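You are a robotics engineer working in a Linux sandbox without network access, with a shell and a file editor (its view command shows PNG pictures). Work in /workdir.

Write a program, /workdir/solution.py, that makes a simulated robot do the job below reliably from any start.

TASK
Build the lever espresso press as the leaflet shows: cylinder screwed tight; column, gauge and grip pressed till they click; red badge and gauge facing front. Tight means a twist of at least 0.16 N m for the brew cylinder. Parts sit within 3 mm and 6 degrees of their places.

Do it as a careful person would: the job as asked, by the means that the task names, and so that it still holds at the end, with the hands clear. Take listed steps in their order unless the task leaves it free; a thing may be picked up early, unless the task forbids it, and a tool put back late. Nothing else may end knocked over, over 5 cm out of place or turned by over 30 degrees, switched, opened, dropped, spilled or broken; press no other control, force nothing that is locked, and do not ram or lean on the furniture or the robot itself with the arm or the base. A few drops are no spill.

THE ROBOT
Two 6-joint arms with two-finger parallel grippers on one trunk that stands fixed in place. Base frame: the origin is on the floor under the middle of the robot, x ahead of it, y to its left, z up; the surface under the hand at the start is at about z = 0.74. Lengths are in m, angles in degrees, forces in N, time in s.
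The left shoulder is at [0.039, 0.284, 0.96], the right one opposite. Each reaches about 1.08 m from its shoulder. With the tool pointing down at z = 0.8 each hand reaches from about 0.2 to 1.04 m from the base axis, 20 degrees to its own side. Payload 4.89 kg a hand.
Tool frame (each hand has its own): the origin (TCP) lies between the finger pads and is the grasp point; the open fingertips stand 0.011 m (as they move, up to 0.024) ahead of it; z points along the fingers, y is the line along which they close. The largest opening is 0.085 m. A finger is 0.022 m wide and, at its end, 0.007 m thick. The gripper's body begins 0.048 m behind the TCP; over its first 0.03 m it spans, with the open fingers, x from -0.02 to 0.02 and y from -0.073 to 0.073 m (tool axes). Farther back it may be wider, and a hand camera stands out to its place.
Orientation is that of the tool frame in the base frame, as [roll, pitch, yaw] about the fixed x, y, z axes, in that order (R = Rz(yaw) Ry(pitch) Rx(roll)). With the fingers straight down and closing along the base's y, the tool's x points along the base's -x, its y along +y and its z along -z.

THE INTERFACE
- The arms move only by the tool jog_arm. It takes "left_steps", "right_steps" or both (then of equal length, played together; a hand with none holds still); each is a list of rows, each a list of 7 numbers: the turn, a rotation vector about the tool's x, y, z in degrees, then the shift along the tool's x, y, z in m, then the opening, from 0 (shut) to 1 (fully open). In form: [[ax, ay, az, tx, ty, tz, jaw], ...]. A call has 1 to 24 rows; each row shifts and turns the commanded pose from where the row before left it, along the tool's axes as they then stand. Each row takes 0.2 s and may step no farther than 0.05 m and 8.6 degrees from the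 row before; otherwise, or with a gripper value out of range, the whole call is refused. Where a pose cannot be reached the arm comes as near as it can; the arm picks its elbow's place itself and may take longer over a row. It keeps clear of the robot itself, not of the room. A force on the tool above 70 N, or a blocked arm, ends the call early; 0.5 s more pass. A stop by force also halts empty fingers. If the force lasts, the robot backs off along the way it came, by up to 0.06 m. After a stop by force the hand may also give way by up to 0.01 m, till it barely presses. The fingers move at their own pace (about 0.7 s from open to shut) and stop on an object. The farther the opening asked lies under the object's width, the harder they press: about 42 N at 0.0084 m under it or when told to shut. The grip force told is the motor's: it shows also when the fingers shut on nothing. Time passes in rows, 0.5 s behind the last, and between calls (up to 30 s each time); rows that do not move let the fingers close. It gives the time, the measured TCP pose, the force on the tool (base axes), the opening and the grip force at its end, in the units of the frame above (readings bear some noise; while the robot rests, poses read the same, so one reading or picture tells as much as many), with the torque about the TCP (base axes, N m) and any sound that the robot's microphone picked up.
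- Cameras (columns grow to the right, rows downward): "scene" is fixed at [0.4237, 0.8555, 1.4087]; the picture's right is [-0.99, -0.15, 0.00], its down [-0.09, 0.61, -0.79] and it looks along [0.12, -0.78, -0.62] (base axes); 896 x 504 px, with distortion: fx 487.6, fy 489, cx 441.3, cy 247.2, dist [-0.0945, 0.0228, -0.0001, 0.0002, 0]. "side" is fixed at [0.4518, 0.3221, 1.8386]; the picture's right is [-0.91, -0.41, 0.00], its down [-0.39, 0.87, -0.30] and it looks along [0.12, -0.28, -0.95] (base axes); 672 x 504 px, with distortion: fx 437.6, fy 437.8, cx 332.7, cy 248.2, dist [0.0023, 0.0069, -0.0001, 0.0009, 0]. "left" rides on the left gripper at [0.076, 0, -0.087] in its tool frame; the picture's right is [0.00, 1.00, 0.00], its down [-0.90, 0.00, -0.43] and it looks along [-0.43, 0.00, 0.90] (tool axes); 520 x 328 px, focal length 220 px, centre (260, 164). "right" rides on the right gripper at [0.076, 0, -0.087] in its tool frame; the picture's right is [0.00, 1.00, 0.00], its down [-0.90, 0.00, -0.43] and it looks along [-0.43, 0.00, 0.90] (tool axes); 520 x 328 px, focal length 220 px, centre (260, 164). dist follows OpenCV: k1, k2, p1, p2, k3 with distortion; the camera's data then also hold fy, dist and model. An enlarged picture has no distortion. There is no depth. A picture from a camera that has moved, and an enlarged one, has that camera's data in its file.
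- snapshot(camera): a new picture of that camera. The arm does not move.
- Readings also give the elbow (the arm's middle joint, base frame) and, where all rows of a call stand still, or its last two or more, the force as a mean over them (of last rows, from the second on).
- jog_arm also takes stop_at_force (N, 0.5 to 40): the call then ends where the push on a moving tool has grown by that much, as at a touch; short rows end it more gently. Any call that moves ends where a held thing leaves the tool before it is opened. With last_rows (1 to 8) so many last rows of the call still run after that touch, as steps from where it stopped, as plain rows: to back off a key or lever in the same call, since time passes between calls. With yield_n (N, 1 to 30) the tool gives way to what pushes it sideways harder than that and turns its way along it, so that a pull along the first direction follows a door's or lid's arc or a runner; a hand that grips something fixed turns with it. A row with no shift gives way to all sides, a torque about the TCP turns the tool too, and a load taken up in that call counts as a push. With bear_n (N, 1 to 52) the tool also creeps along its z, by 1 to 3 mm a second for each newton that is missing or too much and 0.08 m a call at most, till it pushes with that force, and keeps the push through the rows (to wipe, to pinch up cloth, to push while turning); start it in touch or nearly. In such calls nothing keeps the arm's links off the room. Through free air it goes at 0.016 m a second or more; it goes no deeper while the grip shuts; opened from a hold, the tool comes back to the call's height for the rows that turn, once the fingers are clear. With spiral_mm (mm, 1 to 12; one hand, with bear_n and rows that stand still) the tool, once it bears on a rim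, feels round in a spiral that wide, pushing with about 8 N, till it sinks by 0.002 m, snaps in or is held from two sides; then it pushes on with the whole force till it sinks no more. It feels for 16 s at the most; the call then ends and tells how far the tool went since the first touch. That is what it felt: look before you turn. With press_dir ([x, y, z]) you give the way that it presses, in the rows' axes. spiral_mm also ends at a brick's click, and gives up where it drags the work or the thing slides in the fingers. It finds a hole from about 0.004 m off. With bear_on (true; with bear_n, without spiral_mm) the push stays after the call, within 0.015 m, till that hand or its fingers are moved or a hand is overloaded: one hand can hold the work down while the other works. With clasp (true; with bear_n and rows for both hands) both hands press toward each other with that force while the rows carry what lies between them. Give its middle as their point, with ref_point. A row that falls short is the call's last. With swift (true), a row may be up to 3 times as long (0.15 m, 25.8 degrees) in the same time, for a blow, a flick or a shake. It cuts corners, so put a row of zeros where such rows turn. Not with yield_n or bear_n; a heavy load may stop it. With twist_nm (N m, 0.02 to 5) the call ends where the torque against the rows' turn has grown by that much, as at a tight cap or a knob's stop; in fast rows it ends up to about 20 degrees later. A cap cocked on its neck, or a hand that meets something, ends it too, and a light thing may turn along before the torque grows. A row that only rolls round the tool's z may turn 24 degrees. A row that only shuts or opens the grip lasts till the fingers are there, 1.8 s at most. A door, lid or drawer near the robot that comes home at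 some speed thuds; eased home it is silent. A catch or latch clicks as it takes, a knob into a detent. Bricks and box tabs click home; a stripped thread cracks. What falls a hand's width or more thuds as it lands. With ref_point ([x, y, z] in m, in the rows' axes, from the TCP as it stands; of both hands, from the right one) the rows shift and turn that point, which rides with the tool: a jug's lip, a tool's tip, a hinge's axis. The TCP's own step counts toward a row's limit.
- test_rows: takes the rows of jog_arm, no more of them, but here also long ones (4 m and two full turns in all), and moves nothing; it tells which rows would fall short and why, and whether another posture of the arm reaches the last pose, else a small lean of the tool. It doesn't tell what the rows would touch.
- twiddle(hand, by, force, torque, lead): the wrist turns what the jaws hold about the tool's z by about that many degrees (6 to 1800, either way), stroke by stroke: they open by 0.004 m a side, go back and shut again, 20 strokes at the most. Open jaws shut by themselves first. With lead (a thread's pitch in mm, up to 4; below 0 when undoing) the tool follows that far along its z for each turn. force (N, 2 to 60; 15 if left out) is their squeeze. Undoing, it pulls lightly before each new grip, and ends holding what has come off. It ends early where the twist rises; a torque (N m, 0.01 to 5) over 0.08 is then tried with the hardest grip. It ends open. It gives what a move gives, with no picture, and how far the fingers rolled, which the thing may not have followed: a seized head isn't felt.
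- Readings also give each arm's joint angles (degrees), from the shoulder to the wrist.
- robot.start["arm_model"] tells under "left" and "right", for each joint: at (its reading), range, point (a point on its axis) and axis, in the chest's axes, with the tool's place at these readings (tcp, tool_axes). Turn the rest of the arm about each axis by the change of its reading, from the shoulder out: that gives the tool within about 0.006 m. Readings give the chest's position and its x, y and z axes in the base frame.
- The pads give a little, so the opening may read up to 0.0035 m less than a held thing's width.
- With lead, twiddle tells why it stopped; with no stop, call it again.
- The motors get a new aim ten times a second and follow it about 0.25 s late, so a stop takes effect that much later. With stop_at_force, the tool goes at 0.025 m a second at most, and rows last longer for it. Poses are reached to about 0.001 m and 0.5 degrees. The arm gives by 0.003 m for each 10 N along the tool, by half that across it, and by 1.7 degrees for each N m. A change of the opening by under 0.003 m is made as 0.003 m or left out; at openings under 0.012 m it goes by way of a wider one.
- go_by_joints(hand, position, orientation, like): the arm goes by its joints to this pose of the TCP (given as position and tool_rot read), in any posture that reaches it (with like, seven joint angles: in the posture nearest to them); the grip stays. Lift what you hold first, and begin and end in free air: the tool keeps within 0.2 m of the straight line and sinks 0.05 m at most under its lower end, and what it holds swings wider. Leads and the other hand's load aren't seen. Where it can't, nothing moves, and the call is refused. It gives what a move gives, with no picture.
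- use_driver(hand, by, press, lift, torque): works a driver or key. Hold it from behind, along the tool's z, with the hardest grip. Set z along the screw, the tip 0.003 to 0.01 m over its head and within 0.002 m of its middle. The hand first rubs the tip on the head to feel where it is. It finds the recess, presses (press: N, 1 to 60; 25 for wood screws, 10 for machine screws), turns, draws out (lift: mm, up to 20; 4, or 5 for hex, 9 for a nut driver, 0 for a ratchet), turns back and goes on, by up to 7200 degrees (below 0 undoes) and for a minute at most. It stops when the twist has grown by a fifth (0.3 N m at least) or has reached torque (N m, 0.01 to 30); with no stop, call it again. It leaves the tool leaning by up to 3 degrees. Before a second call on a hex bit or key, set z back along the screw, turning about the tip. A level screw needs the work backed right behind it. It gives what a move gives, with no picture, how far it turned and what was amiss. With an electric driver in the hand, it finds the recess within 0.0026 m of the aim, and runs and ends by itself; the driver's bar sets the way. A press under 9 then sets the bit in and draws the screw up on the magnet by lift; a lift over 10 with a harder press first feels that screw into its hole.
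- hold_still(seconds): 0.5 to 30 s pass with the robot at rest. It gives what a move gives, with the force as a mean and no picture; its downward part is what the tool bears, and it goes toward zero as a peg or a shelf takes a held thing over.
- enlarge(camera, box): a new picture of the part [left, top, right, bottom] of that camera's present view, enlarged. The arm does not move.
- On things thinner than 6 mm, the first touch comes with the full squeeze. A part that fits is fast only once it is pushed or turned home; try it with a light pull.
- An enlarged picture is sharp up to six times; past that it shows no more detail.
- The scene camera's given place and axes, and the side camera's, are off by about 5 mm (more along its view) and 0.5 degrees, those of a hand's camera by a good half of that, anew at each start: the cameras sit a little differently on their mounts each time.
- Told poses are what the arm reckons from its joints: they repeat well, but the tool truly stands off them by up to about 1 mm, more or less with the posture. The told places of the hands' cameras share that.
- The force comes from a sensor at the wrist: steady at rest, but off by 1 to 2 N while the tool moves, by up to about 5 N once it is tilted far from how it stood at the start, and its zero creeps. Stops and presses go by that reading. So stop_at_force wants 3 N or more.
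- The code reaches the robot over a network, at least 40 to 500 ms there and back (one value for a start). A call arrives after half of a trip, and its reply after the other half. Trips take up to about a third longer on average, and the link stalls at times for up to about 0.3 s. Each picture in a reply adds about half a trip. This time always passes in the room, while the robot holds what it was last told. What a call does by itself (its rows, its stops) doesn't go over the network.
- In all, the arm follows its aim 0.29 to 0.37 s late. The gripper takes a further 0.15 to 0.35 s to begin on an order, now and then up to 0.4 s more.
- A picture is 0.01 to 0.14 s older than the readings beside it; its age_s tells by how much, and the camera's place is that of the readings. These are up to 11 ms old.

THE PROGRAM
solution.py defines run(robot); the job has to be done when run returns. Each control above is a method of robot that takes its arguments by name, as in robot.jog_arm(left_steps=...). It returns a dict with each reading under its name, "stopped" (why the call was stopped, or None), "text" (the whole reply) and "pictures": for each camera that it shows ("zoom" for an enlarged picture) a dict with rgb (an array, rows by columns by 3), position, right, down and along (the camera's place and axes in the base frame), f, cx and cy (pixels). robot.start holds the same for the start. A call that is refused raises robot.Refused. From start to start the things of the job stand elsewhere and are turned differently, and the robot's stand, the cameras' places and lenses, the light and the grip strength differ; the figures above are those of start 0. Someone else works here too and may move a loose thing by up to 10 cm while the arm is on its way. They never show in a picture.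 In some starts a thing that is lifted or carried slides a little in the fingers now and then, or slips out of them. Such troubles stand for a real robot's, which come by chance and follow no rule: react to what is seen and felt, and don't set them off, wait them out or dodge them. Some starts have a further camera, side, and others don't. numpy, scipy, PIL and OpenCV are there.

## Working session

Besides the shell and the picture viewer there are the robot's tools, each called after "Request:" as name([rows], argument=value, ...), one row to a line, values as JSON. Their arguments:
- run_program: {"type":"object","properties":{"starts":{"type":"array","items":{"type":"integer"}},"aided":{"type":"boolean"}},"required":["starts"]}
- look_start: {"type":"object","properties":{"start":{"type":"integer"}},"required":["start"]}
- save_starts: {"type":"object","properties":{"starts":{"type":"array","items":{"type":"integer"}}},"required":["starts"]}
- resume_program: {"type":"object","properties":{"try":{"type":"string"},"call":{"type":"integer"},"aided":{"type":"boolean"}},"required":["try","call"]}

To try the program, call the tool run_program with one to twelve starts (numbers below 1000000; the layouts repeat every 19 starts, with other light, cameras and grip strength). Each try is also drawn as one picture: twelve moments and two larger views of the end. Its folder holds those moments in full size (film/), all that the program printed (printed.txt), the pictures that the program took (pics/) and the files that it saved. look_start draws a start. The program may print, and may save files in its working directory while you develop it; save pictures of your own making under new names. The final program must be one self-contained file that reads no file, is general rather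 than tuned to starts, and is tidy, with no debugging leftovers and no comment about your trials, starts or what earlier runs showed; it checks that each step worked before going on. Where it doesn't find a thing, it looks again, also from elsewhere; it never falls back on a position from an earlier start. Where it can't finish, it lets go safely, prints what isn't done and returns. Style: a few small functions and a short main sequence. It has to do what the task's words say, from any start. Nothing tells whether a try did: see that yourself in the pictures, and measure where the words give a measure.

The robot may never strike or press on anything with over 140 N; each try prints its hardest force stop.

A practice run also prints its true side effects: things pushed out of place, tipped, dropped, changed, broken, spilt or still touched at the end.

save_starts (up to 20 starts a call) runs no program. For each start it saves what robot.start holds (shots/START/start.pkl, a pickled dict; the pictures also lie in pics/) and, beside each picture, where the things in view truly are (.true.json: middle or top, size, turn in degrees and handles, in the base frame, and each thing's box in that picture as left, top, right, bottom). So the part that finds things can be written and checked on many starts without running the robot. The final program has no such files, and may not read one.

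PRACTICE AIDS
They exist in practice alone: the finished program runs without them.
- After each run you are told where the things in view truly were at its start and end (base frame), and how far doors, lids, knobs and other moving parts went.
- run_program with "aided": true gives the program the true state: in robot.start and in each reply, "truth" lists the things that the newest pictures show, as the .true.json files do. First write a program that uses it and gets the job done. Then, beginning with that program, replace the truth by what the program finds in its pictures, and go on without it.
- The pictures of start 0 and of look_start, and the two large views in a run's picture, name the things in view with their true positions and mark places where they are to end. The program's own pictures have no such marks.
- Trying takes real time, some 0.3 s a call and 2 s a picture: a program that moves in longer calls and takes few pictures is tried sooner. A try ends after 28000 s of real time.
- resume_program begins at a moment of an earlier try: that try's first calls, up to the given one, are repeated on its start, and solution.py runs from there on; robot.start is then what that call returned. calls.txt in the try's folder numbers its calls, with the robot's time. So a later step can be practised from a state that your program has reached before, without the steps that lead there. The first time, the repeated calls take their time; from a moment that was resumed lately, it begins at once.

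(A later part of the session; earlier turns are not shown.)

```bash
cd /workdir; cat src/a_geo.py src/b_parts.py src/c_arm.py
```

```text
from collections import namedtuple
from contextlib import suppress
from functools import cached_property, lru_cache
from itertools import product

import cv2
import numpy as np
from scipy.spatial import KDTree
from scipy.spatial.transform import Rotation

MM = 0.001
X, Y, Z = np.eye(3)
inv, norm = np.linalg.inv, np.linalg.norm


class Trouble(Exception):
    """A step did not work out."""


def cheapest(options, surcharge):
    """The (cost, option) that is least once each option's surcharge is added; the option is None if none will do."""
    best = np.inf, None
    for cost, option in sorted(options, key=lambda o: o[0]):
        if cost >= best[0]:
            break
        best = min(best, (cost + surcharge(option), option), key=lambda o: o[0])
    return best


# ---------------------------------------------------------------- geometry

def unit(v):
    v = np.asarray(v, float)
    return v / (norm(v, axis=-1, keepdims=True) + 1e-12)


def pose(at=(0, 0, 0), rot=np.eye(3)):
    T = np.eye(4)
    T[:3, :3], T[:3, 3] = rot, at
    return T


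def shift(x=0.0, y=0.0, z=0.0):
    """A shift given in mm."""
    return pose(np.array([x, y, z]) * MM)


def turn(axis, degrees):
    return pose(rot=Rotation.from_rotvec(unit(axis) * degrees, degrees=True).as_matrix())


def twist(v, centre=np.zeros(3)):
    """A turn by the rotation vector v[:3] about centre, then a shift by v[3:]."""
    return pose(centre + v[3:], Rotation.from_rotvec(v[:3]).as_matrix()) @ pose(-centre)


def frame(at, y, z):
    """The pose with this z axis whose y axis is nearest to y."""
    x = unit(np.cross(y, z))
    return pose(at, np.column_stack([x, np.cross(unit(z), x), unit(z)]))


def apply(T, points):
    return np.asarray(points) @ T[:3, :3].T + T[:3, 3]


def angle(a, b):
    return np.degrees(np.arccos(np.clip(unit(a) @ unit(b), -1, 1)))


def gap(A, B):
    """Distance (m) and angle (degrees) between two poses."""
    return norm((A - B)[:3, 3]), np.degrees(np.arccos(np.clip(((A * B)[:3, :3].sum() - 1) / 2, -1, 1)))


def loft(colour, rings, at=(0, 0, 0), axis=Z, corner=0):
    """A solid through round (radius, z) or square (half x, half y, z) rings in mm: up outside, down inside."""
    rings, place = np.array(rings) * MM, shift(*at) @ pose(rot=np.roll(np.eye(3), np.argmax(axis) + 1, 0))
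    is_round, half = rings.shape[1] == 2, rings[:, None, :-1]
    if is_round:
        a = np.linspace(0, 2 * np.pi, 40, endpoint=False)
        section = half * np.column_stack([np.cos(a), np.sin(a)])
    else:
        arc = (0, 30, 60, 90) if corner else (0,)
        a = np.radians(np.add.outer((0, 90, 180, 270), arc)).ravel()
        signs = np.repeat([(1, 1), (-1, 1), (-1, -1), (1, -1)], len(arc), 0)
        radius = np.maximum(corner * MM + half - half.max(0), 0)
        section = (half - radius) * signs + radius * np.column_stack([np.cos(a), np.sin(a)])
    grid = np.dstack([section, np.broadcast_to(rings[:, -1:], section.shape[:2])])
    blocks = []
    for low, high in zip(rings, rings[1:]):
        a, b = np.maximum(low, high)[[0, -2]]
        if high[-1] > low[-1]:
            centre = place @ pose(Z * (low[-1] + high[-1]) / 2)
            blocks.append((centre, (a, b, (high[-1] - low[-1]) / 2, a * is_round)))
    return colour, apply(place, grid), blocks


def box(colour, a, b, z0, z1, at=(0, 0, 0)):
    return loft(colour, [(0, 0, z0), (a, b, z0), (a, b, z1), (0, 0, z1)], at)


def slab(colour, a, b, height, r, *inside):
    """A box with rounded edges; with rings for its inside, a tray."""
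    arc = [(r - r * np.cos(t), r - r * np.sin(t)) for t in np.radians((90, 60, 30, 0))]
    rings = [(a - d, b - d, h) for d, h in arc] + [(a - d, b - d, height - h) for d, h in arc[::-1]]
    return loft(colour, [(0, 0, 0), *rings, *(inside or [(0, 0, height)])], corner=r)


def rod(colour, profile, at=(0, 0, 0), axis=Z):
    return loft(colour, [(0, profile[0][1]), *profile, (0, profile[-1][1])], at, axis)


class Shape:
    """Solids as triangles (to hide things), edge and skin samples (to be seen) and blocks (to keep clear of)."""

    def __init__(self, *solids, spacing=2.03 * MM):
        tris, colours, edges = [], [], []
        for colour, v, _ in solids:
            nxt, up = np.roll(v, -1, 1), np.roll(v, -1, 0)
            far = np.roll(up, -1, 1)
            n = unit(np.round(np.cross(far - v, up - nxt) / MM ** 2, 7))
            tris += [np.stack(c, 2).reshape(-1, 3, 3) for c in ((v, nxt, far), (v, far, up))]
            colours += [colour] * 2 * len(tris[-1])
            edges += [np.stack(e, 2).reshape(-1, 4, 3) for e in
                      ((v, nxt, n, np.roll(n, 1, 0)), (v, up, n, np.roll(n, 1, 1)))]
        self.sample_faces(np.concatenate(tris), np.array(colours), 3 * spacing)
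        self.sample_edges(*np.concatenate(edges).transpose(1, 0, 2), spacing)
        self.frames, self.sizes = map(np.array, zip(*(block for solid in solids for block in solid[2])))
        self.middle = (self.points.min(0) + self.points.max(0)) / 2
        self.radius = norm(self.points - self.middle, axis=1).max()
        self.hull = np.vstack([self.skin, self.points[::3]])

    def sample_faces(self, tris, colours, spacing):
        normals = np.cross(tris[:, 1] - tris[:, 0], tris[:, 2] - tris[:, 0])
        area, random = norm(normals, axis=1) / 2, np.random.default_rng(0)
        k = random.choice(len(tris), max(300, int(area.sum() / spacing ** 2)), p=area / area.sum())
        self.skin = np.einsum('ij,ijk->ik', random.dirichlet((1, 1, 1), len(k)), tris[k])
        self.tris, self.normals, self.colours = tris[area > 1e-10], unit(normals[k]), colours[k]

    def sample_edges(self, a, b, n1, n2, spacing):
        length, bend = norm(b - a, axis=1), (n1 * n2).sum(1)
        count = np.ceil(length / spacing - 1e-6).astype(int) * (n1.any(1) & n2.any(1) & (bend < 0.99999))
        k = np.repeat(np.arange(len(a)), count)
        along = (np.arange(len(k)) - np.repeat(np.cumsum(count) - count, count) + 0.5) / count[k]
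        self.points, self.tangents = a[k] + (b - a)[k] * along[:, None], unit(b - a)[k]
        self.n1, self.n2, self.sharp, self.weights = n1[k], n2[k], bend[k] < 0.8, length[k] / count[k] / spacing

    def edges(self, T, tris):
        """The edge samples that show with the shape at T, among these triangles, in the camera's frame."""
        ray = self.points - inv(T)[:3, 3]
        k = np.flatnonzero(self.sharp | ((ray * self.n1).sum(1) * (ray * self.n2).sum(1) < 0))
        return k[in_sight(apply(T, self.points[k]), tris)]


def in_sight(points, tris):
    """Which points are hidden by none of the triangles, seen from the origin."""
    a, b, c = tris.transpose(1, 0, 2)
    det = (a * np.cross(b, c)).sum(1)
    rays, corners = unit(points), unit(tris)
    near = (det < -1e-14) & (corners.max(1) > rays.min(0) - 0.02).all(1) & (corners.min(1) < rays.max(0) + 0.02).all(1)
    a, b, c, ends = a[near], b[near], c[near], (points - 0.3 * MM * rays).astype(np.float32)
    u, v, w = (ends @ (np.cross(p, q).T / det[near]).astype(np.float32) for p, q in ((b, c), (c, a), (a, b)))
    return ~((u >= 0) & (v >= 0) & (w >= 0) & (u + v + w > 1)).any(1)


def distances(points, frames, sizes):
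    """Distance of each point from each block (half x, half y, half z, corner radius); below 0 inside."""
    p = np.abs(frames[:, :3, :3].transpose(0, 2, 1) @ (points.T - frames[:, :3, 3:])) - sizes[:, :3, None]
    rounding = sizes[:, 3:]

    def corner(a, b):
        return np.sqrt(np.maximum(a, 0) ** 2 + np.maximum(b, 0) ** 2) + np.minimum(np.maximum(a, b), 0)
    return corner(corner(p[:, 0] + rounding, p[:, 1] + rounding) - rounding, p[:, 2])


# ---------------------------------------------------------------- the things (mm; x right, y back, z up as built)

TABLE, BOARD = 0.74, 0.749
SHAPES = {
    'foot': Shape(slab('green', 60, 92.5, 18, 4),
                  loft('green', [(23.2, 21.2, 18), (23.2, 21.2, 50), (15.3, 13.3, 50), (15.3, 13.3, 18)], (0, 57.5, 0)),
                  loft('green', [(31.4, 43.5, 18), (31.4, 43.5, 22.7), (28.9, 40.9, 22.7), (28.9, 40.9, 18)], (0, -17.5, 0))),
    'pan': Shape(slab('black', 28, 40, 16, 1, (25.6, 37.7, 16), (25.6, 37.7, 2.2), (0, 0, 2.2))),
    'grate': Shape(*[box('steel', 27.8, 2.35, 5.1, 9, (0, 9.375 * i, 0)) for i in range(-4, 5)],
                   *[box('steel', 1.4, 35.5, 0, 5.1, (x, 0, 0)) for x in (-22.7, 22.7)]),
    'beaker': Shape(rod('yellow', [(18.1, 0), (20.7, 3.7), (26, 15.4), (26, 50.3), (23, 50.3), (23, 15.4), (17, 3.8)])),
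    'column': Shape(box('steel', 14.9, 12.8, 0, 186), box('black', 19.8, 17.8, 86, 93.8),
                    *[box('steel', 4.3, 12.8, 186, 210, (x, 0, 0)) for x in (-10.6, 10.6)],
                    box('steel', 6.3, 1.4, 186, 210, (0, 11.4, 0)), box('red', 9, 0.3, 48, 76, (0, -13, 0)),
                    *[rod('black', [(3.3, x - 4.3), (3.3, x + 4.3)], (0, 0, 198), X) for x in (-10.6, 10.6)]),
    'arm': Shape(loft('green', [(21.1, 19.2, 0), (21.1, 19.2, 34), (15.3, 13.3, 34), (15.3, 13.3, 0)], (0, 75, 0)),
                 loft('green', [(32.5, 0), (32.5, 20), (29.7, 20), (29.7, 13.2), (21.4, 13.2), (21.4, 0)]),
                 box('green', 11.8, 13, 0, 13.9, (0, 43, 0)), box('green', 17, 7.8, 0, 10.7, (47.7, 0, 0)),
                 loft('brass', [(8, 10.7), (8, 20), (4.2, 20), (3.3, 10.7)], (56, 0, 0))),
    'basket': Shape(rod('steel', [(20.6, 0), (20.6, 22), (24.7, 22), (24.7, 31), (18, 31), (18, 4)])),
    'plate': Shape(rod('brass', [(16.7, 0), (16.7, 5), (23.6, 5), (23.6, 9)])),
    'cylinder': Shape(loft('copper', [(28.7, 0), (28.7, 17), (25.6, 17), (25.6, 55), (24.6, 56), (20.6, 56),
                                      (19.6, 55), (19.6, 0)])),
    'sleeve': Shape(loft('black', [(29.5, 0), (29.5, 30), (26.1, 30), (26.1, 0)])),
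    'piston': Shape(rod('black', [(19.1, 0), (19.1, 13), (7.4, 13), (7.4, 64), (6.5, 65)]),
                    *[loft('red', [(19.15, z), (19.15, z + 2.2)]) for z in (3.2, 7.4)]),
    'gauge': Shape(rod('steel', [(2.9, 0), (2.9, 8), (7, 8), (7, 20)]),
                   rod('steel', [(19.1, -9), (20.1, -8), (20.1, 8), (19.1, 9)], (0, 0, 38), Y)),
    'lever': Shape(box('steel', 5.8, 9.6, 0, 119.5), rod('steel', [(4.85, 119.5), (4.85, 157), (4, 158)]),
                   rod('black', [(3.3, -5.8), (3.3, 5.8)], (0, 0, 9.5), X)),
    'pin': Shape(rod('brass', [(8.9, 0), (8.9, 15.5)]), rod('steel', [(3, 15.5), (3, 42.6), (2.2, 43.4)])),
    'grip': Shape(rod('brown', [(5.4, 39), (5.8, 0), (12.9, 0), (12.9, 75), (10.3, 79.4)])),
    'frame board': Shape(box('board', 130, 140, 0, 9),
                         loft('board', [(21, 19, 9), (21, 19, 34), (15.5, 13.5, 34), (15.5, 13.5, 9)], (-80, 75, 0)),
                         spacing=4 * MM),
    'lever board': Shape(box('board', 130, 140, 0, 9),
                         loft('board', [(9.5, 9), (9.5, 19), (3.3, 19), (3.3, 9)], (88.5, -2, 0)),
                         *[box('board', length, 1.3, 9, 12, (x, 110.5 + side * y, 0))
                           for x, y, length in ((72, 10.7, 9), (-63, 13.8, 36)) for side in (-1, 1)], spacing=4 * MM),
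}
# What is only kept clear of: the table with the walls and shelf round it, and the leaning sheet.
BULK = {
    'table': Shape(box('wall', 50, 900, -700, 900, (650, 0, 0)), box('wall', 900, 50, -700, 900, (0, 450, 0)),
                   box('wall', 900, 150, 660, 900, (0, 260, 0)), box('wall', 900, 400, -30, 0), spacing=0.1),
    'leaflet': Shape(*[box('paper', 220, 104 - 0.28 * z, z, z + 25, (0, 98 + 0.28 * z, 0)) for z in range(0, 275, 25)],
                     spacing=0.1),
}
BOARDS = ('frame board', 'lever board')  # from left to right
ROUND = ('beaker', 'basket', 'plate', 'cylinder', 'sleeve', 'piston', 'pin', 'grip')
TWOFOLD = ('pan', 'grate', 'lever')
# Which of its axes may point up while a thing lies loose, in the order in which the things are sought.
RESTS = {'foot': [Z], 'arm': [Z, -Z, X], 'beaker': [Z, Y, -Z], 'cylinder': [Z, Y, -Z], 'column': [Y, -Y, X, -X],
         'grate': [Z, -Z], 'pan': [Z, -Z], 'grip': [Y, Z], 'lever': [Y, X], 'basket': [Z, Y, -Z], 'sleeve': [Z, Y],
         'plate': [Z, -Z], 'piston': [Z, Y - Z / 5], 'gauge': [Y, -Y, X], 'pin': [Y, Z]}
# Mean and spread of log(red / green), log(blue / green) and log brightness, against the table's.
COLOURS = {'wood': (0.09, -0.04, 0.1, 0.04, 0.05, 0.25), 'board': (-0.17, 0.23, 0.15, 0.03, 0.04, 0.25),
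           'steel': (-0.09, 0.18, 0.45, 0.05, 0.06, 0.45), 'black': (-0.08, 0.18, -0.75, 0.07, 0.07, 0.3),
           'green': (-0.5, -0.02, -0.1, 0.16, 0.1, 0.4), 'yellow': (0.07, -0.9, 0.05, 0.1, 0.45, 0.4),
           'brass': (0.1, -0.65, 0.15, 0.13, 0.2, 0.5), 'brown': (0.23, -0.05, -0.35, 0.08, 0.1, 0.3),
           'copper': (0.4, -0.2, -0.25, 0.15, 0.15, 0.5), 'red': (0.6, 0.05, -0.4, 0.25, 0.2, 0.5),
           'floor': (0.02, 0.02, -0.45, 0.03, 0.04, 0.4)}


def fingertip(width):
    """How far (mm) the fingertips stand ahead of the tool's origin at this opening (mm)."""
    return np.sqrt(57.15 ** 2 - (width / 2 - 5) ** 2) - 32


@lru_cache(None)
def gripper(width):
    tip, w = fingertip(width), width / 2
    fingers = [solid for s in (-1, 1) for solid in (
        box('black', 11, 3.5, tip - 37.5, tip, (0, s * (w + 3.5), 0)),
        box('black', 8, 3, tip - 40, tip - 7, (0, s * (w + 10), 0)),
        box('black', 15, 16, -50, tip - 39, (0, s * (w + 17), 0)),
        box('black', 15, 15, -60, tip - 52, (0, s * (43 + width / 5), 0)))]
    return Shape(*fingers, box('black', 21, 65 + width / 7, -100, -49), rod('black', [(42, -200), (42, -100)]),
                 box('black', 14, 17, -124, -82, (-43, 0, 0)), box('black', 32, 18, -122, -80, (69, 0, 0)),
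                 spacing=3.1 * MM)


# ---------------------------------------------------------------- the arms

DOWN = np.diag([-1.0, 1.0, -1.0, 1.0])
CAMERA = frame((0.076, 0, -0.087), (-0.9033, 0, -0.429), (-0.429, 0, 0.9033))
JOINT_RANGE = np.array([(-90, 105), (12, 156), (-60, 265), (22, 158), (-171, 171)])
LINK_RADII = (0.065, 0.065, 0.055, 0.055, 0.05)
TRUNK = Shape(box('black', 110, 520, 0, 830, (50, 0, 0)), spacing=0.1)


def solve_arm(side, tool):
    """Wrist angles (heading, pitch, roll, spin), the corners of the arm, and whether the pose is in reach."""
    base, z = np.array([0.06, 0.42 * side, 0.96]), tool[:3, 2]
    wrist = tool[:3, 3] - 0.242 * z
    d = wrist - base
    heading = np.arctan2(d[1], d[0]) + side * np.arcsin(min(0.134 / np.hypot(d[0], d[1]), 1))
    ahead = np.array([np.cos(heading), np.sin(heading), 0])
    left = np.array([-ahead[1], ahead[0], 0])
    link = unit(np.cross(z, left))
    r, h = (d - 0.1 * link) @ ahead, (d - 0.1 * link) @ Z
    bend = np.arccos(np.clip((r * r + h * h - 0.425 ** 2 - 0.392 ** 2) / (2 * 0.425 * 0.392), -1, 1))
    lift = np.arctan2(r, h) - np.arctan2(0.392 * np.sin(bend), 0.425 + 0.392 * np.cos(bend))
    pitch, roll = np.arctan2(-link[2], link @ ahead), np.arcsin(np.clip(z @ left, -1, 1))
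    spin = np.arctan2(np.cross(link, tool[:3, 0]) @ z, -link @ tool[:3, 0])
    q = np.degrees([lift, bend, lift + bend - pitch, np.pi / 2 - roll, spin])
    elbow = base + 0.425 * (np.sin(lift) * ahead + np.cos(lift) * Z)
    inward, knee = -side * left, wrist - 0.1 * link
    corners = [base + 0.138 * inward, elbow + 0.138 * inward, elbow + 0.007 * inward, knee - 0.127 * inward, knee, wrist]
    ok = r > 0.1 and ((q > JOINT_RANGE[:, 0]) & (q < JOINT_RANGE[:, 1])).all()
    return np.array([heading, pitch, roll, spin]), np.array(corners), ok


def line(side, A, B, step=0.04, degrees=7.0):
    """Poses from A to B: straight for the tool's origin, even for the wrist's joints."""
    a, b = solve_arm(side, A)[0], solve_arm(side, B)[0]
    heading, pitch, roll, spin = np.degrees(np.abs(b - a))
    n = int(max(1, np.ceil(gap(A, B)[0] / step), np.ceil((heading + spin + np.hypot(pitch, roll)) / degrees)))
    wrists = [a + (b - a) * t for t in np.arange(1, n + 1) / n]
    return [pose((A + (B - A) * k / n)[:3, 3], Rotation.from_euler('ZYX', w[:3]).as_matrix())
            @ turn(Z, np.degrees(w[3])) @ DOWN for k, w in enumerate(wrists, 1)]


def arm_blocks(side, tool, jaw):
    corners, hand = solve_arm(side, tool)[1], gripper(round(jaw))
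    frames = [frame((a + b) / 2, (1, 2, 9), b - a) for a, b in zip(corners, corners[1:])]
    sizes = [(r, r, norm(b - a) / 2 + r, r) for a, b, r in zip(corners, corners[1:], LINK_RADII)]
    return np.concatenate([frames, tool @ hand.frames]), np.concatenate([sizes, hand.sizes])


def blocks_of(where):
    """The blocks of the things at these poses; the table brings the room's walls and the robot's trunk."""
    things = [((SHAPES | BULK)[name], T) for name, T in where.items()] + [(TRUNK, np.eye(4))]
    return np.concatenate([T @ s.frames for s, T in things]), np.concatenate([s.sizes for s, _ in things])


def join(*blocks):
    return tuple(map(np.concatenate, zip(*blocks)))


def least_distance(points, blocks):
    rough = distances(points[::12], *blocks).min(1)
    near = rough < rough.min() + 0.025
    return distances(points, blocks[0][near], blocks[1][near]).min()


def clearance(side, tool, jaw, blocks, load=()):
    """Room (m) between the blocks and an arm with its load (points in the tool's frame); -1 out of reach."""
    _, corners, ok = solve_arm(side, tool)
    if not ok:
        return -1.0
    links = np.vstack([np.linspace(a, b, 6) for a, b in zip(corners[1:], corners[2:])])
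    room = (distances(links, *blocks) - np.repeat(LINK_RADII[1:], 6)).min() - 0.015
    points = np.vstack([gripper(round(jaw)).hull, *load])
    return room if room < 0 else min(room, least_distance(apply(tool, points), blocks))


class Hand:
    """One arm with its gripper and camera. `where` holds the poses of all things and is shared by both hands."""

    def __init__(self, robot, name, where):
        self.robot, self.name, self.where, self.side = robot, name, where, 1 if name == 'left' else -1
        self.home = pose((0.38, 0.42 if name == 'left' else -0.35, 1.08)) @ DOWN
        self.other, self.jaw, self.clicked = None, 85, False
        self.mount, self.table_colour = np.eye(4), None  # how its camera truly sits, and how that shows the table
        self.held, self.grasp, self.girth = None, None, None  # a part, its pose in the tool's frame, its width (mm)
        self.read(robot.start)

    def read(self, reply):
        rot = Rotation.from_euler('xyz', reply[self.name + '_tool_rot'], degrees=True).as_matrix()
        self.tool, self.width = pose(reply[self.name + '_position'], rot), reply[self.name + '_grip_width'] / MM
        self.force, self.moment = np.array(reply[self.name + '_force']), np.array(reply[self.name + '_moment'])
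        self.clicked |= any(sound in reply.get('text', '').partition('heard:')[2] for sound in ('snap', 'click'))
        if name := self.held:
            self.where[name] = self.tool @ self.grasp
            if self.width < self.girth - 4:
                LOG(f'LOST at {self.where[name][:3, 3]} width {self.width:.1f}', text=reply)  #D
                self.held, self.where[name] = None, landing(self.where, name)
                raise Trouble(f'the {name} slipped out of the fingers')

    def rows(self, path, still=0):
        steps = [inv(a) @ b for a, b in zip([self.tool, *path], path)] + [np.eye(4)] * still
        return [[*Rotation.from_matrix(s[:3, :3]).as_rotvec(degrees=True).tolist(), *s[:3, 3].tolist(), self.jaw / 85]
                for s in steps]

    def jog(self, path, still=0, **how):
        """Runs through these poses, then stands for `still` rows. Returns the last reply."""
        rows = self.rows(path, still)
        for k in range(0, len(rows), 24):
            reply = self.robot.jog_arm(**{self.name + '_steps': rows[k:k + 24]}, **how)
            self.read(reply)
            if reply['stopped']:
                break
        return reply

    def slide(self, goal, step=0.04, **how):
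        return self.jog(line(self.side, self.tool, goal, step), **how)

    def set_jaw(self, width):
        self.jaw = float(np.clip(width, 0, 85))
        self.jog([], still=1)

    def obstacles(self):
        things = {name: T for name, T in self.where.items() if name != self.held}
        return join(blocks_of(things), arm_blocks(self.other.side, self.other.tool, self.other.width))

    def route(self, goal):
        """Corners of a free way to the goal: straight or as low as may be over things, else after steps aside."""
        blocks, load = self.obstacles(), [apply(self.grasp, SHAPES[self.held].hull)] if self.held else []
        ends = [(T, max(clearance(self.side, T, self.width, blocks, load), -0.02)) for T in (self.tool, goal)]

        def free(way, margin):
            return all(clearance(self.side, T, self.width, blocks, load)
                       > min(margin, *(room - 0.002 + 0.3 * gap(T, end)[0] for end, room in ends))
                       for leg in zip(way, way[1:]) for T in line(self.side, *leg, 0.025, 9))
        random, ways = np.random.default_rng(0), ([[self.tool]], [[goal]])
        for trial in range(80):
            margin, (*out, A), (*back, B) = 0.02 if trial < 12 else 0.007, ways[0][-1], ways[1][-1]
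            for height in min(A[2, 3], B[2, 3]) + np.array([0, 0.04, 0.08, 0.13, 0.2, 0.27, 0.34]):
                way = [A, *(pose(Z * max(height - T[2, 3], 0)) @ T for T in (A, B)), B]
                if free(way, margin):
                    return out + way + back[::-1]
            known = ways[trial % 2]
            for _ in range(10):
                way = known[random.integers(len(known))]
                upright = pose(way[-1][:3, 3] + random.normal((0, 0, 0.08), 0.08)) @ turn(Z, random.normal(0, 60)) @ DOWN
                steps = [way[-1] @ shift(z=-60)] if trial < 2 else line(self.side, way[-1], upright)
                if free([way[-1], step := steps[random.integers(len(steps))]], margin):
                    known.append([*way, step])
                    break
        return None

    def go(self, goal, still=0):
        way = self.route(goal)
        if not way:
            raise Trouble(f'no free way for the {self.name} hand')
        corners = [A for A, B in zip(way, way[1:]) if not np.allclose(A, B) and not np.allclose(A, self.tool)]
        for corner in corners + [goal]:
            if (reply := self.slide(corner, still=still * (corner is goal)))['stopped']:
                LOG(f'STOPPED {self.tool[:3, 3]} {self.force} width {self.width:.1f}', text=reply)  #D
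                raise Trouble(f'the {self.name} hand was stopped on its way')

    def park(self):
        if gap(self.tool, self.home)[0] > 0.01:
            self.go(self.home)

    def settle(self, goal, within=0.3 * MM):
        """Takes out what a move to the goal has left over."""
        for _ in range(4):
            if gap(self.tool, goal)[0] > within or gap(self.tool, goal)[1] > 0.3:
                self.slide(goal, still=2)
```

```bash
cd /workdir; cat src/d_vision.py src/e_search.py
```

```text
# ---------------------------------------------------------------- fitting shapes to pictures

class View:
    """A hand camera's picture, with the grippers as they stood."""

    def __init__(self, picture, hand):
        self.hand, self.rgb, self.f = hand, picture['rgb'], picture['f']
        self.centre = np.array([picture['cx'], picture['cy']]) - 0.5
        self.told = frame(picture['position'], picture['down'], picture['along'])
        self.image = cv2.GaussianBlur(np.sqrt(self.rgb.astype(np.float32) + 4), (0, 0), 0.8)
        self.grain = 0.4 + 2.5 * np.median(norm(self.image[:, 2:] - self.image[:, :-2], axis=2))
        self.grippers = [(gripper(round(min(h.width, 85))), h.tool) for h in (hand, hand.other)]

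    @cached_property
    def tints(self):
        """Per pixel: log(red / green), log(blue / green) and log brightness, against the table's."""
        log = np.log(cv2.blur(self.rgb, (3, 3)) + 4.0) - self.hand.table_colour
        return np.dstack([log[..., 0] - log[..., 1], log[..., 2] - log[..., 1], log.mean(2)]).astype(np.float32)

    @cached_property
    def unblocked(self):
        """1 for the pixels that lie well off the grippers and the picture's border, else 0."""
        mask = np.ones(self.rgb.shape[:2], np.uint8)
        for corners in self.pixels(self.triangles({})).clip(-5000, 5000).astype(np.int32):
            cv2.fillConvexPoly(mask, corners, 0)
        return cv2.erode(mask, np.ones((13, 13)), borderValue=0)

    @property
    def camera(self):
        return self.told @ self.hand.mount

    def pixels(self, points):
        return points[..., :2] / np.maximum(points[..., 2:], 1e-3) * self.f + self.centre

    def inside(self, uv, margin=3):
        return ((uv > margin) & (uv < np.array(self.rgb.shape[1::-1]) - 1 - margin)).all(-1)

    def triangles(self, where):
        """All that may hide something, in the camera's frame."""
        things = [(SHAPES[name], T) for name, T in where.items() if name not in BULK] + self.grippers
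        tris = np.concatenate([apply(inv(self.camera) @ T, shape.tris) for shape, T in things])
        return tris[tris[..., 2].min(1) > 0.02]


SLIDES = np.array([s for s in product(np.linspace(-1, 1, 15), repeat=2) if norm(s) < 1.01])
UPS = (X, X + Y, X - Y, Y, -Y)  # ways in which the bottom of a picture may point
LOOSE, FLAT = (10, 10, 10, 10, 10, 10), (0.03, 0.03, 10, 10, 10, 0.1)


def edge_profiles(view, uv, along, span):
    """Offsets s (px) across the edges at uv and, for each edge and offset, how steeply the picture changes there."""
    s = np.arange(-np.ceil(span) - 2, np.ceil(span) + 2.1, 0.5)
    across = uv[:, None] + s[:, None] * (along[:, ::-1] * (1, -1))[:, None]
    profile = sum(cv2.remap(view.image, (across + t * along[:, None]).astype(np.float32), None, cv2.INTER_LINEAR,
                            borderMode=cv2.BORDER_REPLICATE) for t in (-3, -1, 1, 3)) / 4
    return s[:-4] + 1, norm(profile[:, 4:] - profile[:, :-4], axis=2) / view.grain


def match_edges(view, points, tangents, weights, reach):
    """Pairs edge points (camera frame) with edges in the picture: their planes of sight, strength and weight."""
    uv = view.pixels(points)
    along = view.pixels(points + tangents * MM) - uv
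    weights = weights * view.inside(uv) * (norm(along, axis=1) > 0.3 * MM * view.f / points[:, 2])
    span = max(reach * view.f / max(np.median(points[:, 2]), 0.05), 2.5)
    normal, rows = unit(along[:, ::-1] * (1, -1)), np.arange(len(uv))
    s, slope = edge_profiles(view, uv, unit(along), span)
    s, low, mid, high = s[1:-1], slope[:, :-2], slope[:, 1:-1], slope[:, 2:]
    peaks = np.where((mid >= low) & (mid > high), mid ** 2 / (mid ** 2 + 1), 0).astype(np.float32)
    # The slide of the whole outline that meets the most edges tells each point where to look.
    blurred = cv2.GaussianBlur(cv2.dilate(peaks, np.ones((1, int(span / 4) * 2 + 1))), (0, 1), 1 + span / 5)
    offsets = SLIDES * span @ normal.T
    support = blurred[rows, np.rint((offsets - s[0]) * 2).astype(int).clip(0, len(s) - 1)] @ weights
    expected = offsets[(support * (1 - 0.15 * (SLIDES ** 2).sum(1))).argmax()]
    best = rows, (peaks * np.exp(-6 * ((s - expected[:, None]) / span) ** 2)).argmax(1)
    offset = s[best[1]] + 0.25 * ((low - high) / np.minimum(low - 2 * mid + high, -1e-6))[best].clip(-2, 2)
    found = (uv + offset[:, None] * normal - view.centre) / view.f
    strength = peaks[best] / (1 + (3 * (offset - expected) / span) ** 2) ** 2
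    return unit(np.column_stack([normal, -(normal * found).sum(1)])), peaks[best], weights, strength


def visible_edges(view, where, names):
    """Points, tangents and weights (base frame) of the edges of these things that the view should show."""
    tris, rows = view.triangles(where), []
    for name in names:
        shape, T = SHAPES[name], where[name]
        k = shape.edges(inv(view.camera) @ T, tris)
        rows.append(np.column_stack([apply(T, shape.points[k]), shape.tangents[k] @ T[:3, :3].T, shape.weights[k]]))
    return np.vstack(rows)


def fit(views, where, groups, reaches, doubt=LOOSE, slack=(0.05, 0.2), calibrate=False):
    """Moves each group of things, as one body, till its edges lie on those in the views.

    reaches (mm): how far edges are sought, round by round. doubt (degrees about, mm along the base's axes) and
    slack (degrees, mm): how far a group and a camera may be off. Returns the share and the amount of edge found.
    """
    hands = list({view.hand: None for view in views})
    mounts = [hand.mount for hand in hands]
    centres = [apply(where[group[0]], SHAPES[group[0]].middle) for group in groups]
    spread = np.vstack([np.broadcast_to(doubt, (len(groups), 6)), *[np.repeat(slack, 3)] * len(hands)])
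    spread = (spread * np.repeat([np.pi / 180, MM], 3)).ravel()
    total = np.zeros(len(spread))
    for reach in np.array(reaches) * MM:
        seen = [[visible_edges(view, where, group) for group in groups] for view in views]
        moves = [np.eye(4) for _ in groups]
        for _ in range(3):
            H, b, score = np.diag(spread ** -2.0), total / spread ** 2, np.zeros((len(groups), 2))
            for (v, view), g in product(enumerate(views), range(len(groups))):
                edges, C = seen[v][g], view.camera
                if len(edges):
                    points = apply(moves[g], edges[:, :3])
                    local = apply(inv(C), points)
                    planes, strength, weight, trust = match_edges(view, local, edges[:, 3:6] @ (inv(C) @ moves[g])[:3, :3].T, edges[:, 6], reach)
                    miss, normals = (planes * local).sum(1), planes @ C[:3, :3].T
                    J = np.hstack([np.cross(points - centres[g], normals), normals, np.cross(planes, local), -planes])
                    k = np.r_[6 * g + np.arange(6), 6 * (len(groups) + hands.index(view.hand)) + np.arange(6)]
                    blur = np.maximum(0.4 * MM, np.abs(local[:, 2]) / view.f)
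                    w = weight * trust / (2 * blur) ** 2
                    H[np.ix_(k, k)] += J.T @ (J * w[:, None])
                    b[k] += J.T @ (w * miss)
                    score[g] += (weight * strength) @ (np.abs(miss) < blur), weight.sum()
            step = -np.linalg.solve(H, b)
            total += step
            moves = [twist(x, centre) @ move for x, centre, move in zip(step.reshape(-1, 6), centres, moves)]
            for hand, x in zip(hands, step.reshape(-1, 6)[len(groups):]):
                hand.mount = hand.mount @ twist(x)
        for group, move in zip(groups, moves):
            where.update({name: move @ where[name] for name in group})
    if not calibrate:
        for hand, mount in zip(hands, mounts):
            hand.mount = mount
    return score[:, 0] / (score[:, 1] + 10), score[:, 0] / len(views)


def shoot(hand, centre, radius):
    """An enlarged picture of the ball round centre."""
    x, y, z = apply(inv(hand.tool @ CAMERA), centre)
    half = np.clip(radius * 220 / max(z, 0.01), 27.4, 163) * np.array([520 / 328, 1])
    middle = np.clip(np.array([x, y]) * 220 / max(z, 0.01) + (260, 164), half, (520, 328) - half)
    reply = hand.robot.enlarge(camera=hand.name, box=[*(middle - half).tolist(), *(middle + half).tolist()])
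    return View(reply['pictures']['zoom'], hand)


def aim(eye, centre, up=X):
    """The tool's pose that puts its camera at eye, looking at centre."""
    return frame(eye, up, centre - eye) @ inv(CAMERA)


def stand(hand, centre, radius, distance, slants, ups=UPS, used=(), reserved=()):
    """Brings a camera to see the ball round centre, from a side unlike those used and clear of the reserved blocks."""
    rays = [turn(Z, a)[:3, :3] @ turn(Y, s)[:3, 2] for a, s in product(range(0, 360, 30), slants)]
    options = [(ray, scale, aim(centre + ray * distance * scale, centre, up))
               for ray, scale, up in product(rays, (1, 0.8, 1.25), ups)]
    blocks = join(hand.obstacles(), *reserved)

    def cost(ray, scale, T):
        way, degrees = gap(hand.tool, T)
        alike = sum(max(38 - angle(ray, other), 0) ** 2 for other in used) + max(20 - angle(ray, Z), 0) ** 2
        return way + 0.004 * (degrees + angle(T[:3, 2], -Z)) + 2 * abs(scale - 1) + 0.004 * alike

    def hindrance(option):
        ray, _, T = option
        sight = centre + np.linspace(radius + 0.02, 0.8 * distance, 12)[:, None] * ray
        free = (distances(sight, *blocks).min() > 0.005 and clearance(hand.side, T, hand.width, blocks) > 0.02
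                and hand.route(T))
        return 0 if free else np.inf
    best = cheapest([(cost(*option), option) for option in options], hindrance)[1]
    if best:
        hand.go(best[2], still=2)
    return bool(best)


def look(hand, centre, radius, count=2, distance=0.3, slants=(25, 38, 12), ups=UPS):
    """Views of the ball round centre from `count` different sides, as far as the hand gets there."""
    views = []
    while len(views) < count and stand(hand, centre, radius, distance, slants, ups,
                                       [view.told[:3, 3] - centre for view in views]):
        views.append(shoot(hand, centre, radius))
    return views


# ---------------------------------------------------------------- searching the table

def likeness(tints, colour):
    """From 0 to 1: how well these tints suit a colour, and how much better than the background."""
    def near(name):
        mean, spread = np.split(np.float32(COLOURS[name]), 2)
        return np.exp(-0.5 * (((tints - mean) / spread) ** 2).sum(-1))
    return near(colour) / (near(colour) + 0.03 + 0.5 * sum(map(near, {'wood', 'board', 'floor'} - {colour})))


class Layers:
    """The views laid over each other in level planes: an edge or colour stays sharp at its true height."""

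    def __init__(self, views, where, low=(0.15, -0.76), high=(1.15, 0.66), cell=3 * MM):
        self.low, self.cell, self.size = np.array(low), cell, np.rint(np.subtract(high, low) / cell).astype(int)
        self.levels, self.tints, self.edges, self.maps = TABLE + np.arange(0, 0.081, 2.6 * cell), [], [], {}
        self.open = np.ones(self.size, bool)
        images = [cv2.GaussianBlur(np.dstack([view.image, view.tints]), (0, 0), view.f * cell) for view in views]
        for z in self.levels:
            total = sum(self.lay(view, image, z) for view, image in zip(views, images))
            mean = (total[..., :5] / np.maximum(total[..., 5:], 1)).astype(np.float32)
            self.tints.append(mean[..., :3])
            self.edges.append(cv2.GaussianBlur(mean[..., 3:], (0, 0), 0.7))
            self.open &= total[..., 5] + (z > TABLE) > 0
        for name, T in where.items():
            self.erase(name, T)

    def lay(self, view, image, z):
        """Per cell: tint, edge direction (as a doubled angle) and 1, all where the view covers it."""
        cells = np.dstack([*(np.indices(self.size) * self.cell + self.low[:, None, None]), np.full(self.size, z)])
        uv = view.pixels(apply(inv(view.camera), cells)).astype(np.float32)
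        flat = np.dstack([cv2.remap(part.copy(), uv, None, cv2.INTER_LINEAR) for part in np.split(image, 2, 2)])
        dx, dy = np.gradient(flat[..., :3], axis=(0, 1))
        xx, yy, xy = (dx * dx).sum(2), (dy * dy).sum(2), (dx * dy).sum(2)
        scale = xx + yy + 0.45 ** 2
        values = np.dstack([flat[..., 3:], (yy - xx) / scale, -2 * xy / scale, np.ones_like(xx)])
        return values * cv2.remap(view.unblocked, uv, None, cv2.INTER_NEAREST)[..., None]

    def map(self, level, kind):
        """How well each cell of a level suits a colour, or an edge in one of twelve directions."""
        if (level, kind) not in self.maps:
            if kind in COLOURS:
                values = likeness(self.tints[level], kind)
            else:
                values = self.edges[level] @ np.float32([np.cos(kind * np.pi / 6), np.sin(kind * np.pi / 6)])
            self.maps[level, kind] = values * self.open
        return self.maps[level, kind]

    def scores(self, points, kinds, weights):
        """For each cell: how well these samples suit when they are shifted there."""
        total, (n, m) = np.zeros(self.size, np.float32), self.size
        levels = np.abs(points[:, 2:] - self.levels).argmin(1)
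        for (i, j), level, kind, weight in zip(np.rint(points[:, :2] / self.cell).astype(int), levels, kinds, weights):
            if abs(i) < n and abs(j) < m:
                part = total[max(-i, 0):n - max(i, 0), max(-j, 0):m - max(j, 0)]
                cv2.scaleAdd(self.map(level, kind)[max(i, 0):n + min(i, 0), max(j, 0):m + min(j, 0)], weight, part, part)
        return total

    def guesses(self, name, T, yaws):
        """The best place, and its score, of a thing that rests like T, for each of these turns."""
        shape, eye = SHAPES[name], pose(Z * (TABLE + 0.5)) @ DOWN @ T
        tris = apply(eye, shape.tris)
        edges = spread_out(shape.edges(eye, tris), 56 + int(150 * shape.radius), shape.weights)
        skin = np.flatnonzero(in_sight(apply(eye, shape.skin), tris) & (shape.normals @ T[2, :3] > 0.3))[:20]
        weights = [1 / len(edges)] * len(edges) + [0.5 / len(skin)] * len(skin)
        for yaw in yaws:
            P = turn(Z, yaw) @ T
            kinds = edge_kinds(shape.tangents[edges] @ P[:3, :3].T)
            points = apply(P, np.vstack([shape.points[edges], shape.skin[skin]]))
            scores = self.scores(points, [*kinds, *shape.colours[skin]], weights)
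            yield scores.max(), pose(self.peak(scores)) @ P

    def peak(self, scores):
        return np.append(self.low + np.array(np.unravel_index(scores.argmax(), scores.shape)) * self.cell, 0)

    def outline(self, points):
        """The cells that these points span, and those next to them."""
        cells = ((points[:, :2] - self.low) / self.cell)[:, ::-1].astype(np.int32)
        mask = cv2.fillConvexPoly(np.zeros(self.size, np.uint8), cv2.convexHull(cells), 1)
        return cv2.dilate(mask, np.ones((3, 3))) > 0

    def restrict(self, cells):
        self.open, self.maps = self.open & cells, {}

    def erase(self, name, T):
        """Takes a known thing out of the search, or for the table all that lies beyond it."""
        if name == 'table':
            self.restrict(self.outline(apply(T, np.array([*product((-0.6, 0.6), (-0.42, 0.4), [0])]))))
        elif name not in ('foot', *BOARDS):
            self.restrict(~self.outline(apply(T, (SHAPES | BULK)[name].hull)))


def edge_kinds(along):
    """The nearest of twelve directions."""
    return np.rint(np.arctan2(along[..., 1], along[..., 0]) * 12 / np.pi).astype(int) % 12


def spread_out(indices, count, weights):
    total = np.cumsum(weights[indices])
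    return indices[np.searchsorted(total, (np.arange(count) + 0.5) / count * total[-1])]


def resting(name, up, height=TABLE):
    """The pose of a thing that has its middle over the origin and this axis up, and touches that height."""
    T = inv(frame((0, 0, 0), X + Y if abs(up[2]) > 0.5 else Z, up)) @ pose(-SHAPES[name].middle)
    return pose(Z * (height - apply(T, SHAPES[name].points)[:, 2].min())) @ T


def candidates(layers, name):
    """A few likely poses of a loose part for each way that it may rest, no two alike."""
    shape, kept = SHAPES[name], []
    for up in RESTS[name]:
        upright = name in ROUND and abs(up[2]) == 1
        span = 180 if name in TWOFOLD and abs(up[2]) == 1 else 360
        yaws = [0] if upright else np.arange(0, span, min(12, 0.3 / shape.radius))
        found = [*layers.guesses(name, resting(name, up, TABLE if name == 'foot' else BOARD - 0.003), yaws)]
        for lean in (0.25, 0.5) if upright else ():
            found += layers.guesses(name, resting(name, up + lean * X), range(0, 360, 45))
        wanted = len(kept) + (2 if kept else 4)
        for _, T in sorted(found, key=lambda guess: -guess[0]):
            if len(kept) < wanted and all(max(np.divide(offset(name, T, P), (0.005, 18))) > 1 for P in kept):
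                kept.append(T)
    return kept


def look_alikes(name, T):
    """The poses in which a part has nearly the same outline."""
    point, axis, step = {'gauge': (Z * 38 * MM, Y, 20), 'column': (0 * Z, Z, 90)}.get(name, (SHAPES[name].middle, X, 180))
    return [T @ twist(np.r_[np.radians(a) * axis, 0, 0, 0], point) for a in range(0, 360, step)]


def symmetries(name, count=24):
    n = count if name in ROUND else 2 if name in TWOFOLD else 1
    return [turn(Z, 360 * k / n) for k in range(n)]


def offset(name, A, B):
    """Distance and angle between two poses of a part, not counting turns that leave it the same."""
    distance = norm(apply(A, SHAPES[name].middle) - apply(B, SHAPES[name].middle))
    return distance, angle(A[:3, 2], B[:3, 2]) if name in ROUND else min(gap(A @ S, B)[1] for S in symmetries(name))


def colour_match(views, where, name):
    """How well the colours of a thing show in the views; each colour counts alike."""
    shape, scores = SHAPES[name], {}
    for view in views:
        points = apply(inv(view.camera) @ where[name], shape.skin)
        uv = view.pixels(points)
        seen = view.inside(uv) & in_sight(points, view.triangles(where))
        for colour in set(shape.colours[seen]):
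            u, v = np.rint(uv[seen & (shape.colours == colour)]).astype(int).T
            scores.setdefault(colour, []).extend(likeness(view.tints[v, u], colour))
    return np.mean([np.mean(s) for s in scores.values() if len(s) > 5] or [0])


def best_fit(views, where, name, starts, reaches=(10, 5, 2.5, 1.2)):
    """Fits a thing from each of these poses and keeps the best. Returns how well its edges and colours suit."""
    results = []
    for T in starts:
        if name == 'foot':
            T = frame((*T[:2, 3], TABLE), T[:3, 1], Z)
        middle = apply(T, SHAPES[name].middle)
        showing = [view for view in views if view.inside(view.pixels(apply(inv(view.camera), middle)), 15)]
        showing = sorted(showing, key=lambda view: norm(view.camera[:3, 3] - middle) / view.f)[:4]
        nearby = {other: P for other, P in where.items() if gap(P, T)[0] < 0.25} | {name: T}
        if showing:
            (share,), (amount,) = fit(showing, nearby, [[name]], reaches, FLAT if name == 'foot' else LOOSE)
            colours = colour_match(showing, nearby, name)
            usual = (0.09 if RESTS[name][0][2] else 0.04) * nearby[name][2, :3] @ RESTS[name][0]
            results.append((share + 0.4 * colours + 0.5 * np.log(amount + 1) + usual, nearby[name], share, colours))
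    _, where[name], share, colours = max(results, key=lambda result: result[0], default=(0, starts[0], 0, 0))
    global DEBUG; DEBUG = results  #D
    return share, colours


def identify(views, where, name, starts):
    """The best fit from these poses, tried again in the ways that look alike."""
    best_fit(views, where, name, starts)
    return best_fit(views, where, name, look_alikes(name, where[name]))


def polish(views, where, name):
    """Fits a part again from poses close by, which frees a fit that has caught on the wrong edges."""
    T, nudges = where[name], np.diag([0.14] * 3 + [2 * MM] * 3)
    starts = [twist(v, middle_of(where, name)) @ T for v in (np.zeros(6), *nudges, *-nudges)]
    return best_fit(views, where, name, starts, (4, 2, 1.2))


def find_outline(layers, corners, wood, yaws):
    """The pose of an outline (mm) on the table's level that has bare wood inside (wood = 1) or outside (-1)."""
    guesses = []
    for P in (turn(Z, yaw) @ pose(Z * TABLE) for yaw in yaws):
        points, kinds, weights = [], [], []
        ends = apply(P, np.pad(corners, ((0, 0), (0, 1))) * MM)
        for a, b in zip(ends, ends[1:]):
            inward = np.cross(Z, unit(b - a)) * 0.012
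            for point in np.linspace(a, b, int(norm(b - a) / 0.015)):
                points += [point, point + inward, point - inward]
                kinds += [edge_kinds(b - a), 'wood', 'wood']
                weights += [1, wood, -wood]
        scores = layers.scores(np.array(points), kinds, weights)
        guesses.append((scores.max(), pose(layers.peak(scores)) @ P))
    return max(guesses, key=lambda guess: guess[0])[1]


def find_furniture(views, where):
    """Finds the table, the two boards, the leaflet and the foot."""
    layers, boards = Layers(views, {}), []
    where['table'] = find_outline(layers, [(-600, 0), (-600, -400), (600, -400), (600, 0)], 1, [-90])
    layers.erase('table', where['table'])
    whole = layers.open.copy()
    for name in BOARDS:
        boards.append(max(layers.guesses(name, pose(Z * TABLE), range(-111, -68, 3)), key=lambda guess: guess[0])[1])
        layers.restrict(~layers.outline(apply(boards[-1], SHAPES[name].hull)))
    where['leaflet'] = find_outline(layers, [(-210, 45), (-210, 0), (210, 0), (210, 45)], -1, range(-126, -53, 3))
    layers.open = whole
    layers.erase('leaflet', where['leaflet'])
    best_fit(views, where, 'foot', candidates(layers, 'foot'))
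    where.update(zip(BOARDS, sorted(boards, key=lambda T: -T[1, 3])))


def find_parts(views, where, names):
    """Finds these loose parts, each in the room that the ones before it leave. Returns those that showed poorly."""
    before = {name: [where.pop(name)] for name in names if name in where}
    layers, doubtful = Layers(views, where), []
    for name in names:
        whole, best = layers.open, before.get(name, [])
        for _ in range(4):
            starts = candidates(layers, name)
            share, best = identify(views, where, name, best + starts)[0], [where[name]]
            if share > 0.6:
                break
            for T in starts:
                layers.erase(name, T)
        else:
            doubtful.append(name)
        layers.open = whole
        layers.restrict(~layers.outline(apply(where[name], SHAPES[name].hull)) | (share < 0.45))
    return doubtful


def find_near(views, where, name):
    """Finds a part in close views of the place where it is thought to be."""
    old = where.pop(name)
    middle, reach = apply(old, SHAPES[name].middle)[:2], SHAPES[name].radius + 0.035
    layers = Layers(views, {}, middle - reach, middle + reach, 1.7 * MM)
    identify(views, where, name, [old, *candidates(layers, name)])
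    return polish(views, where, name)
```

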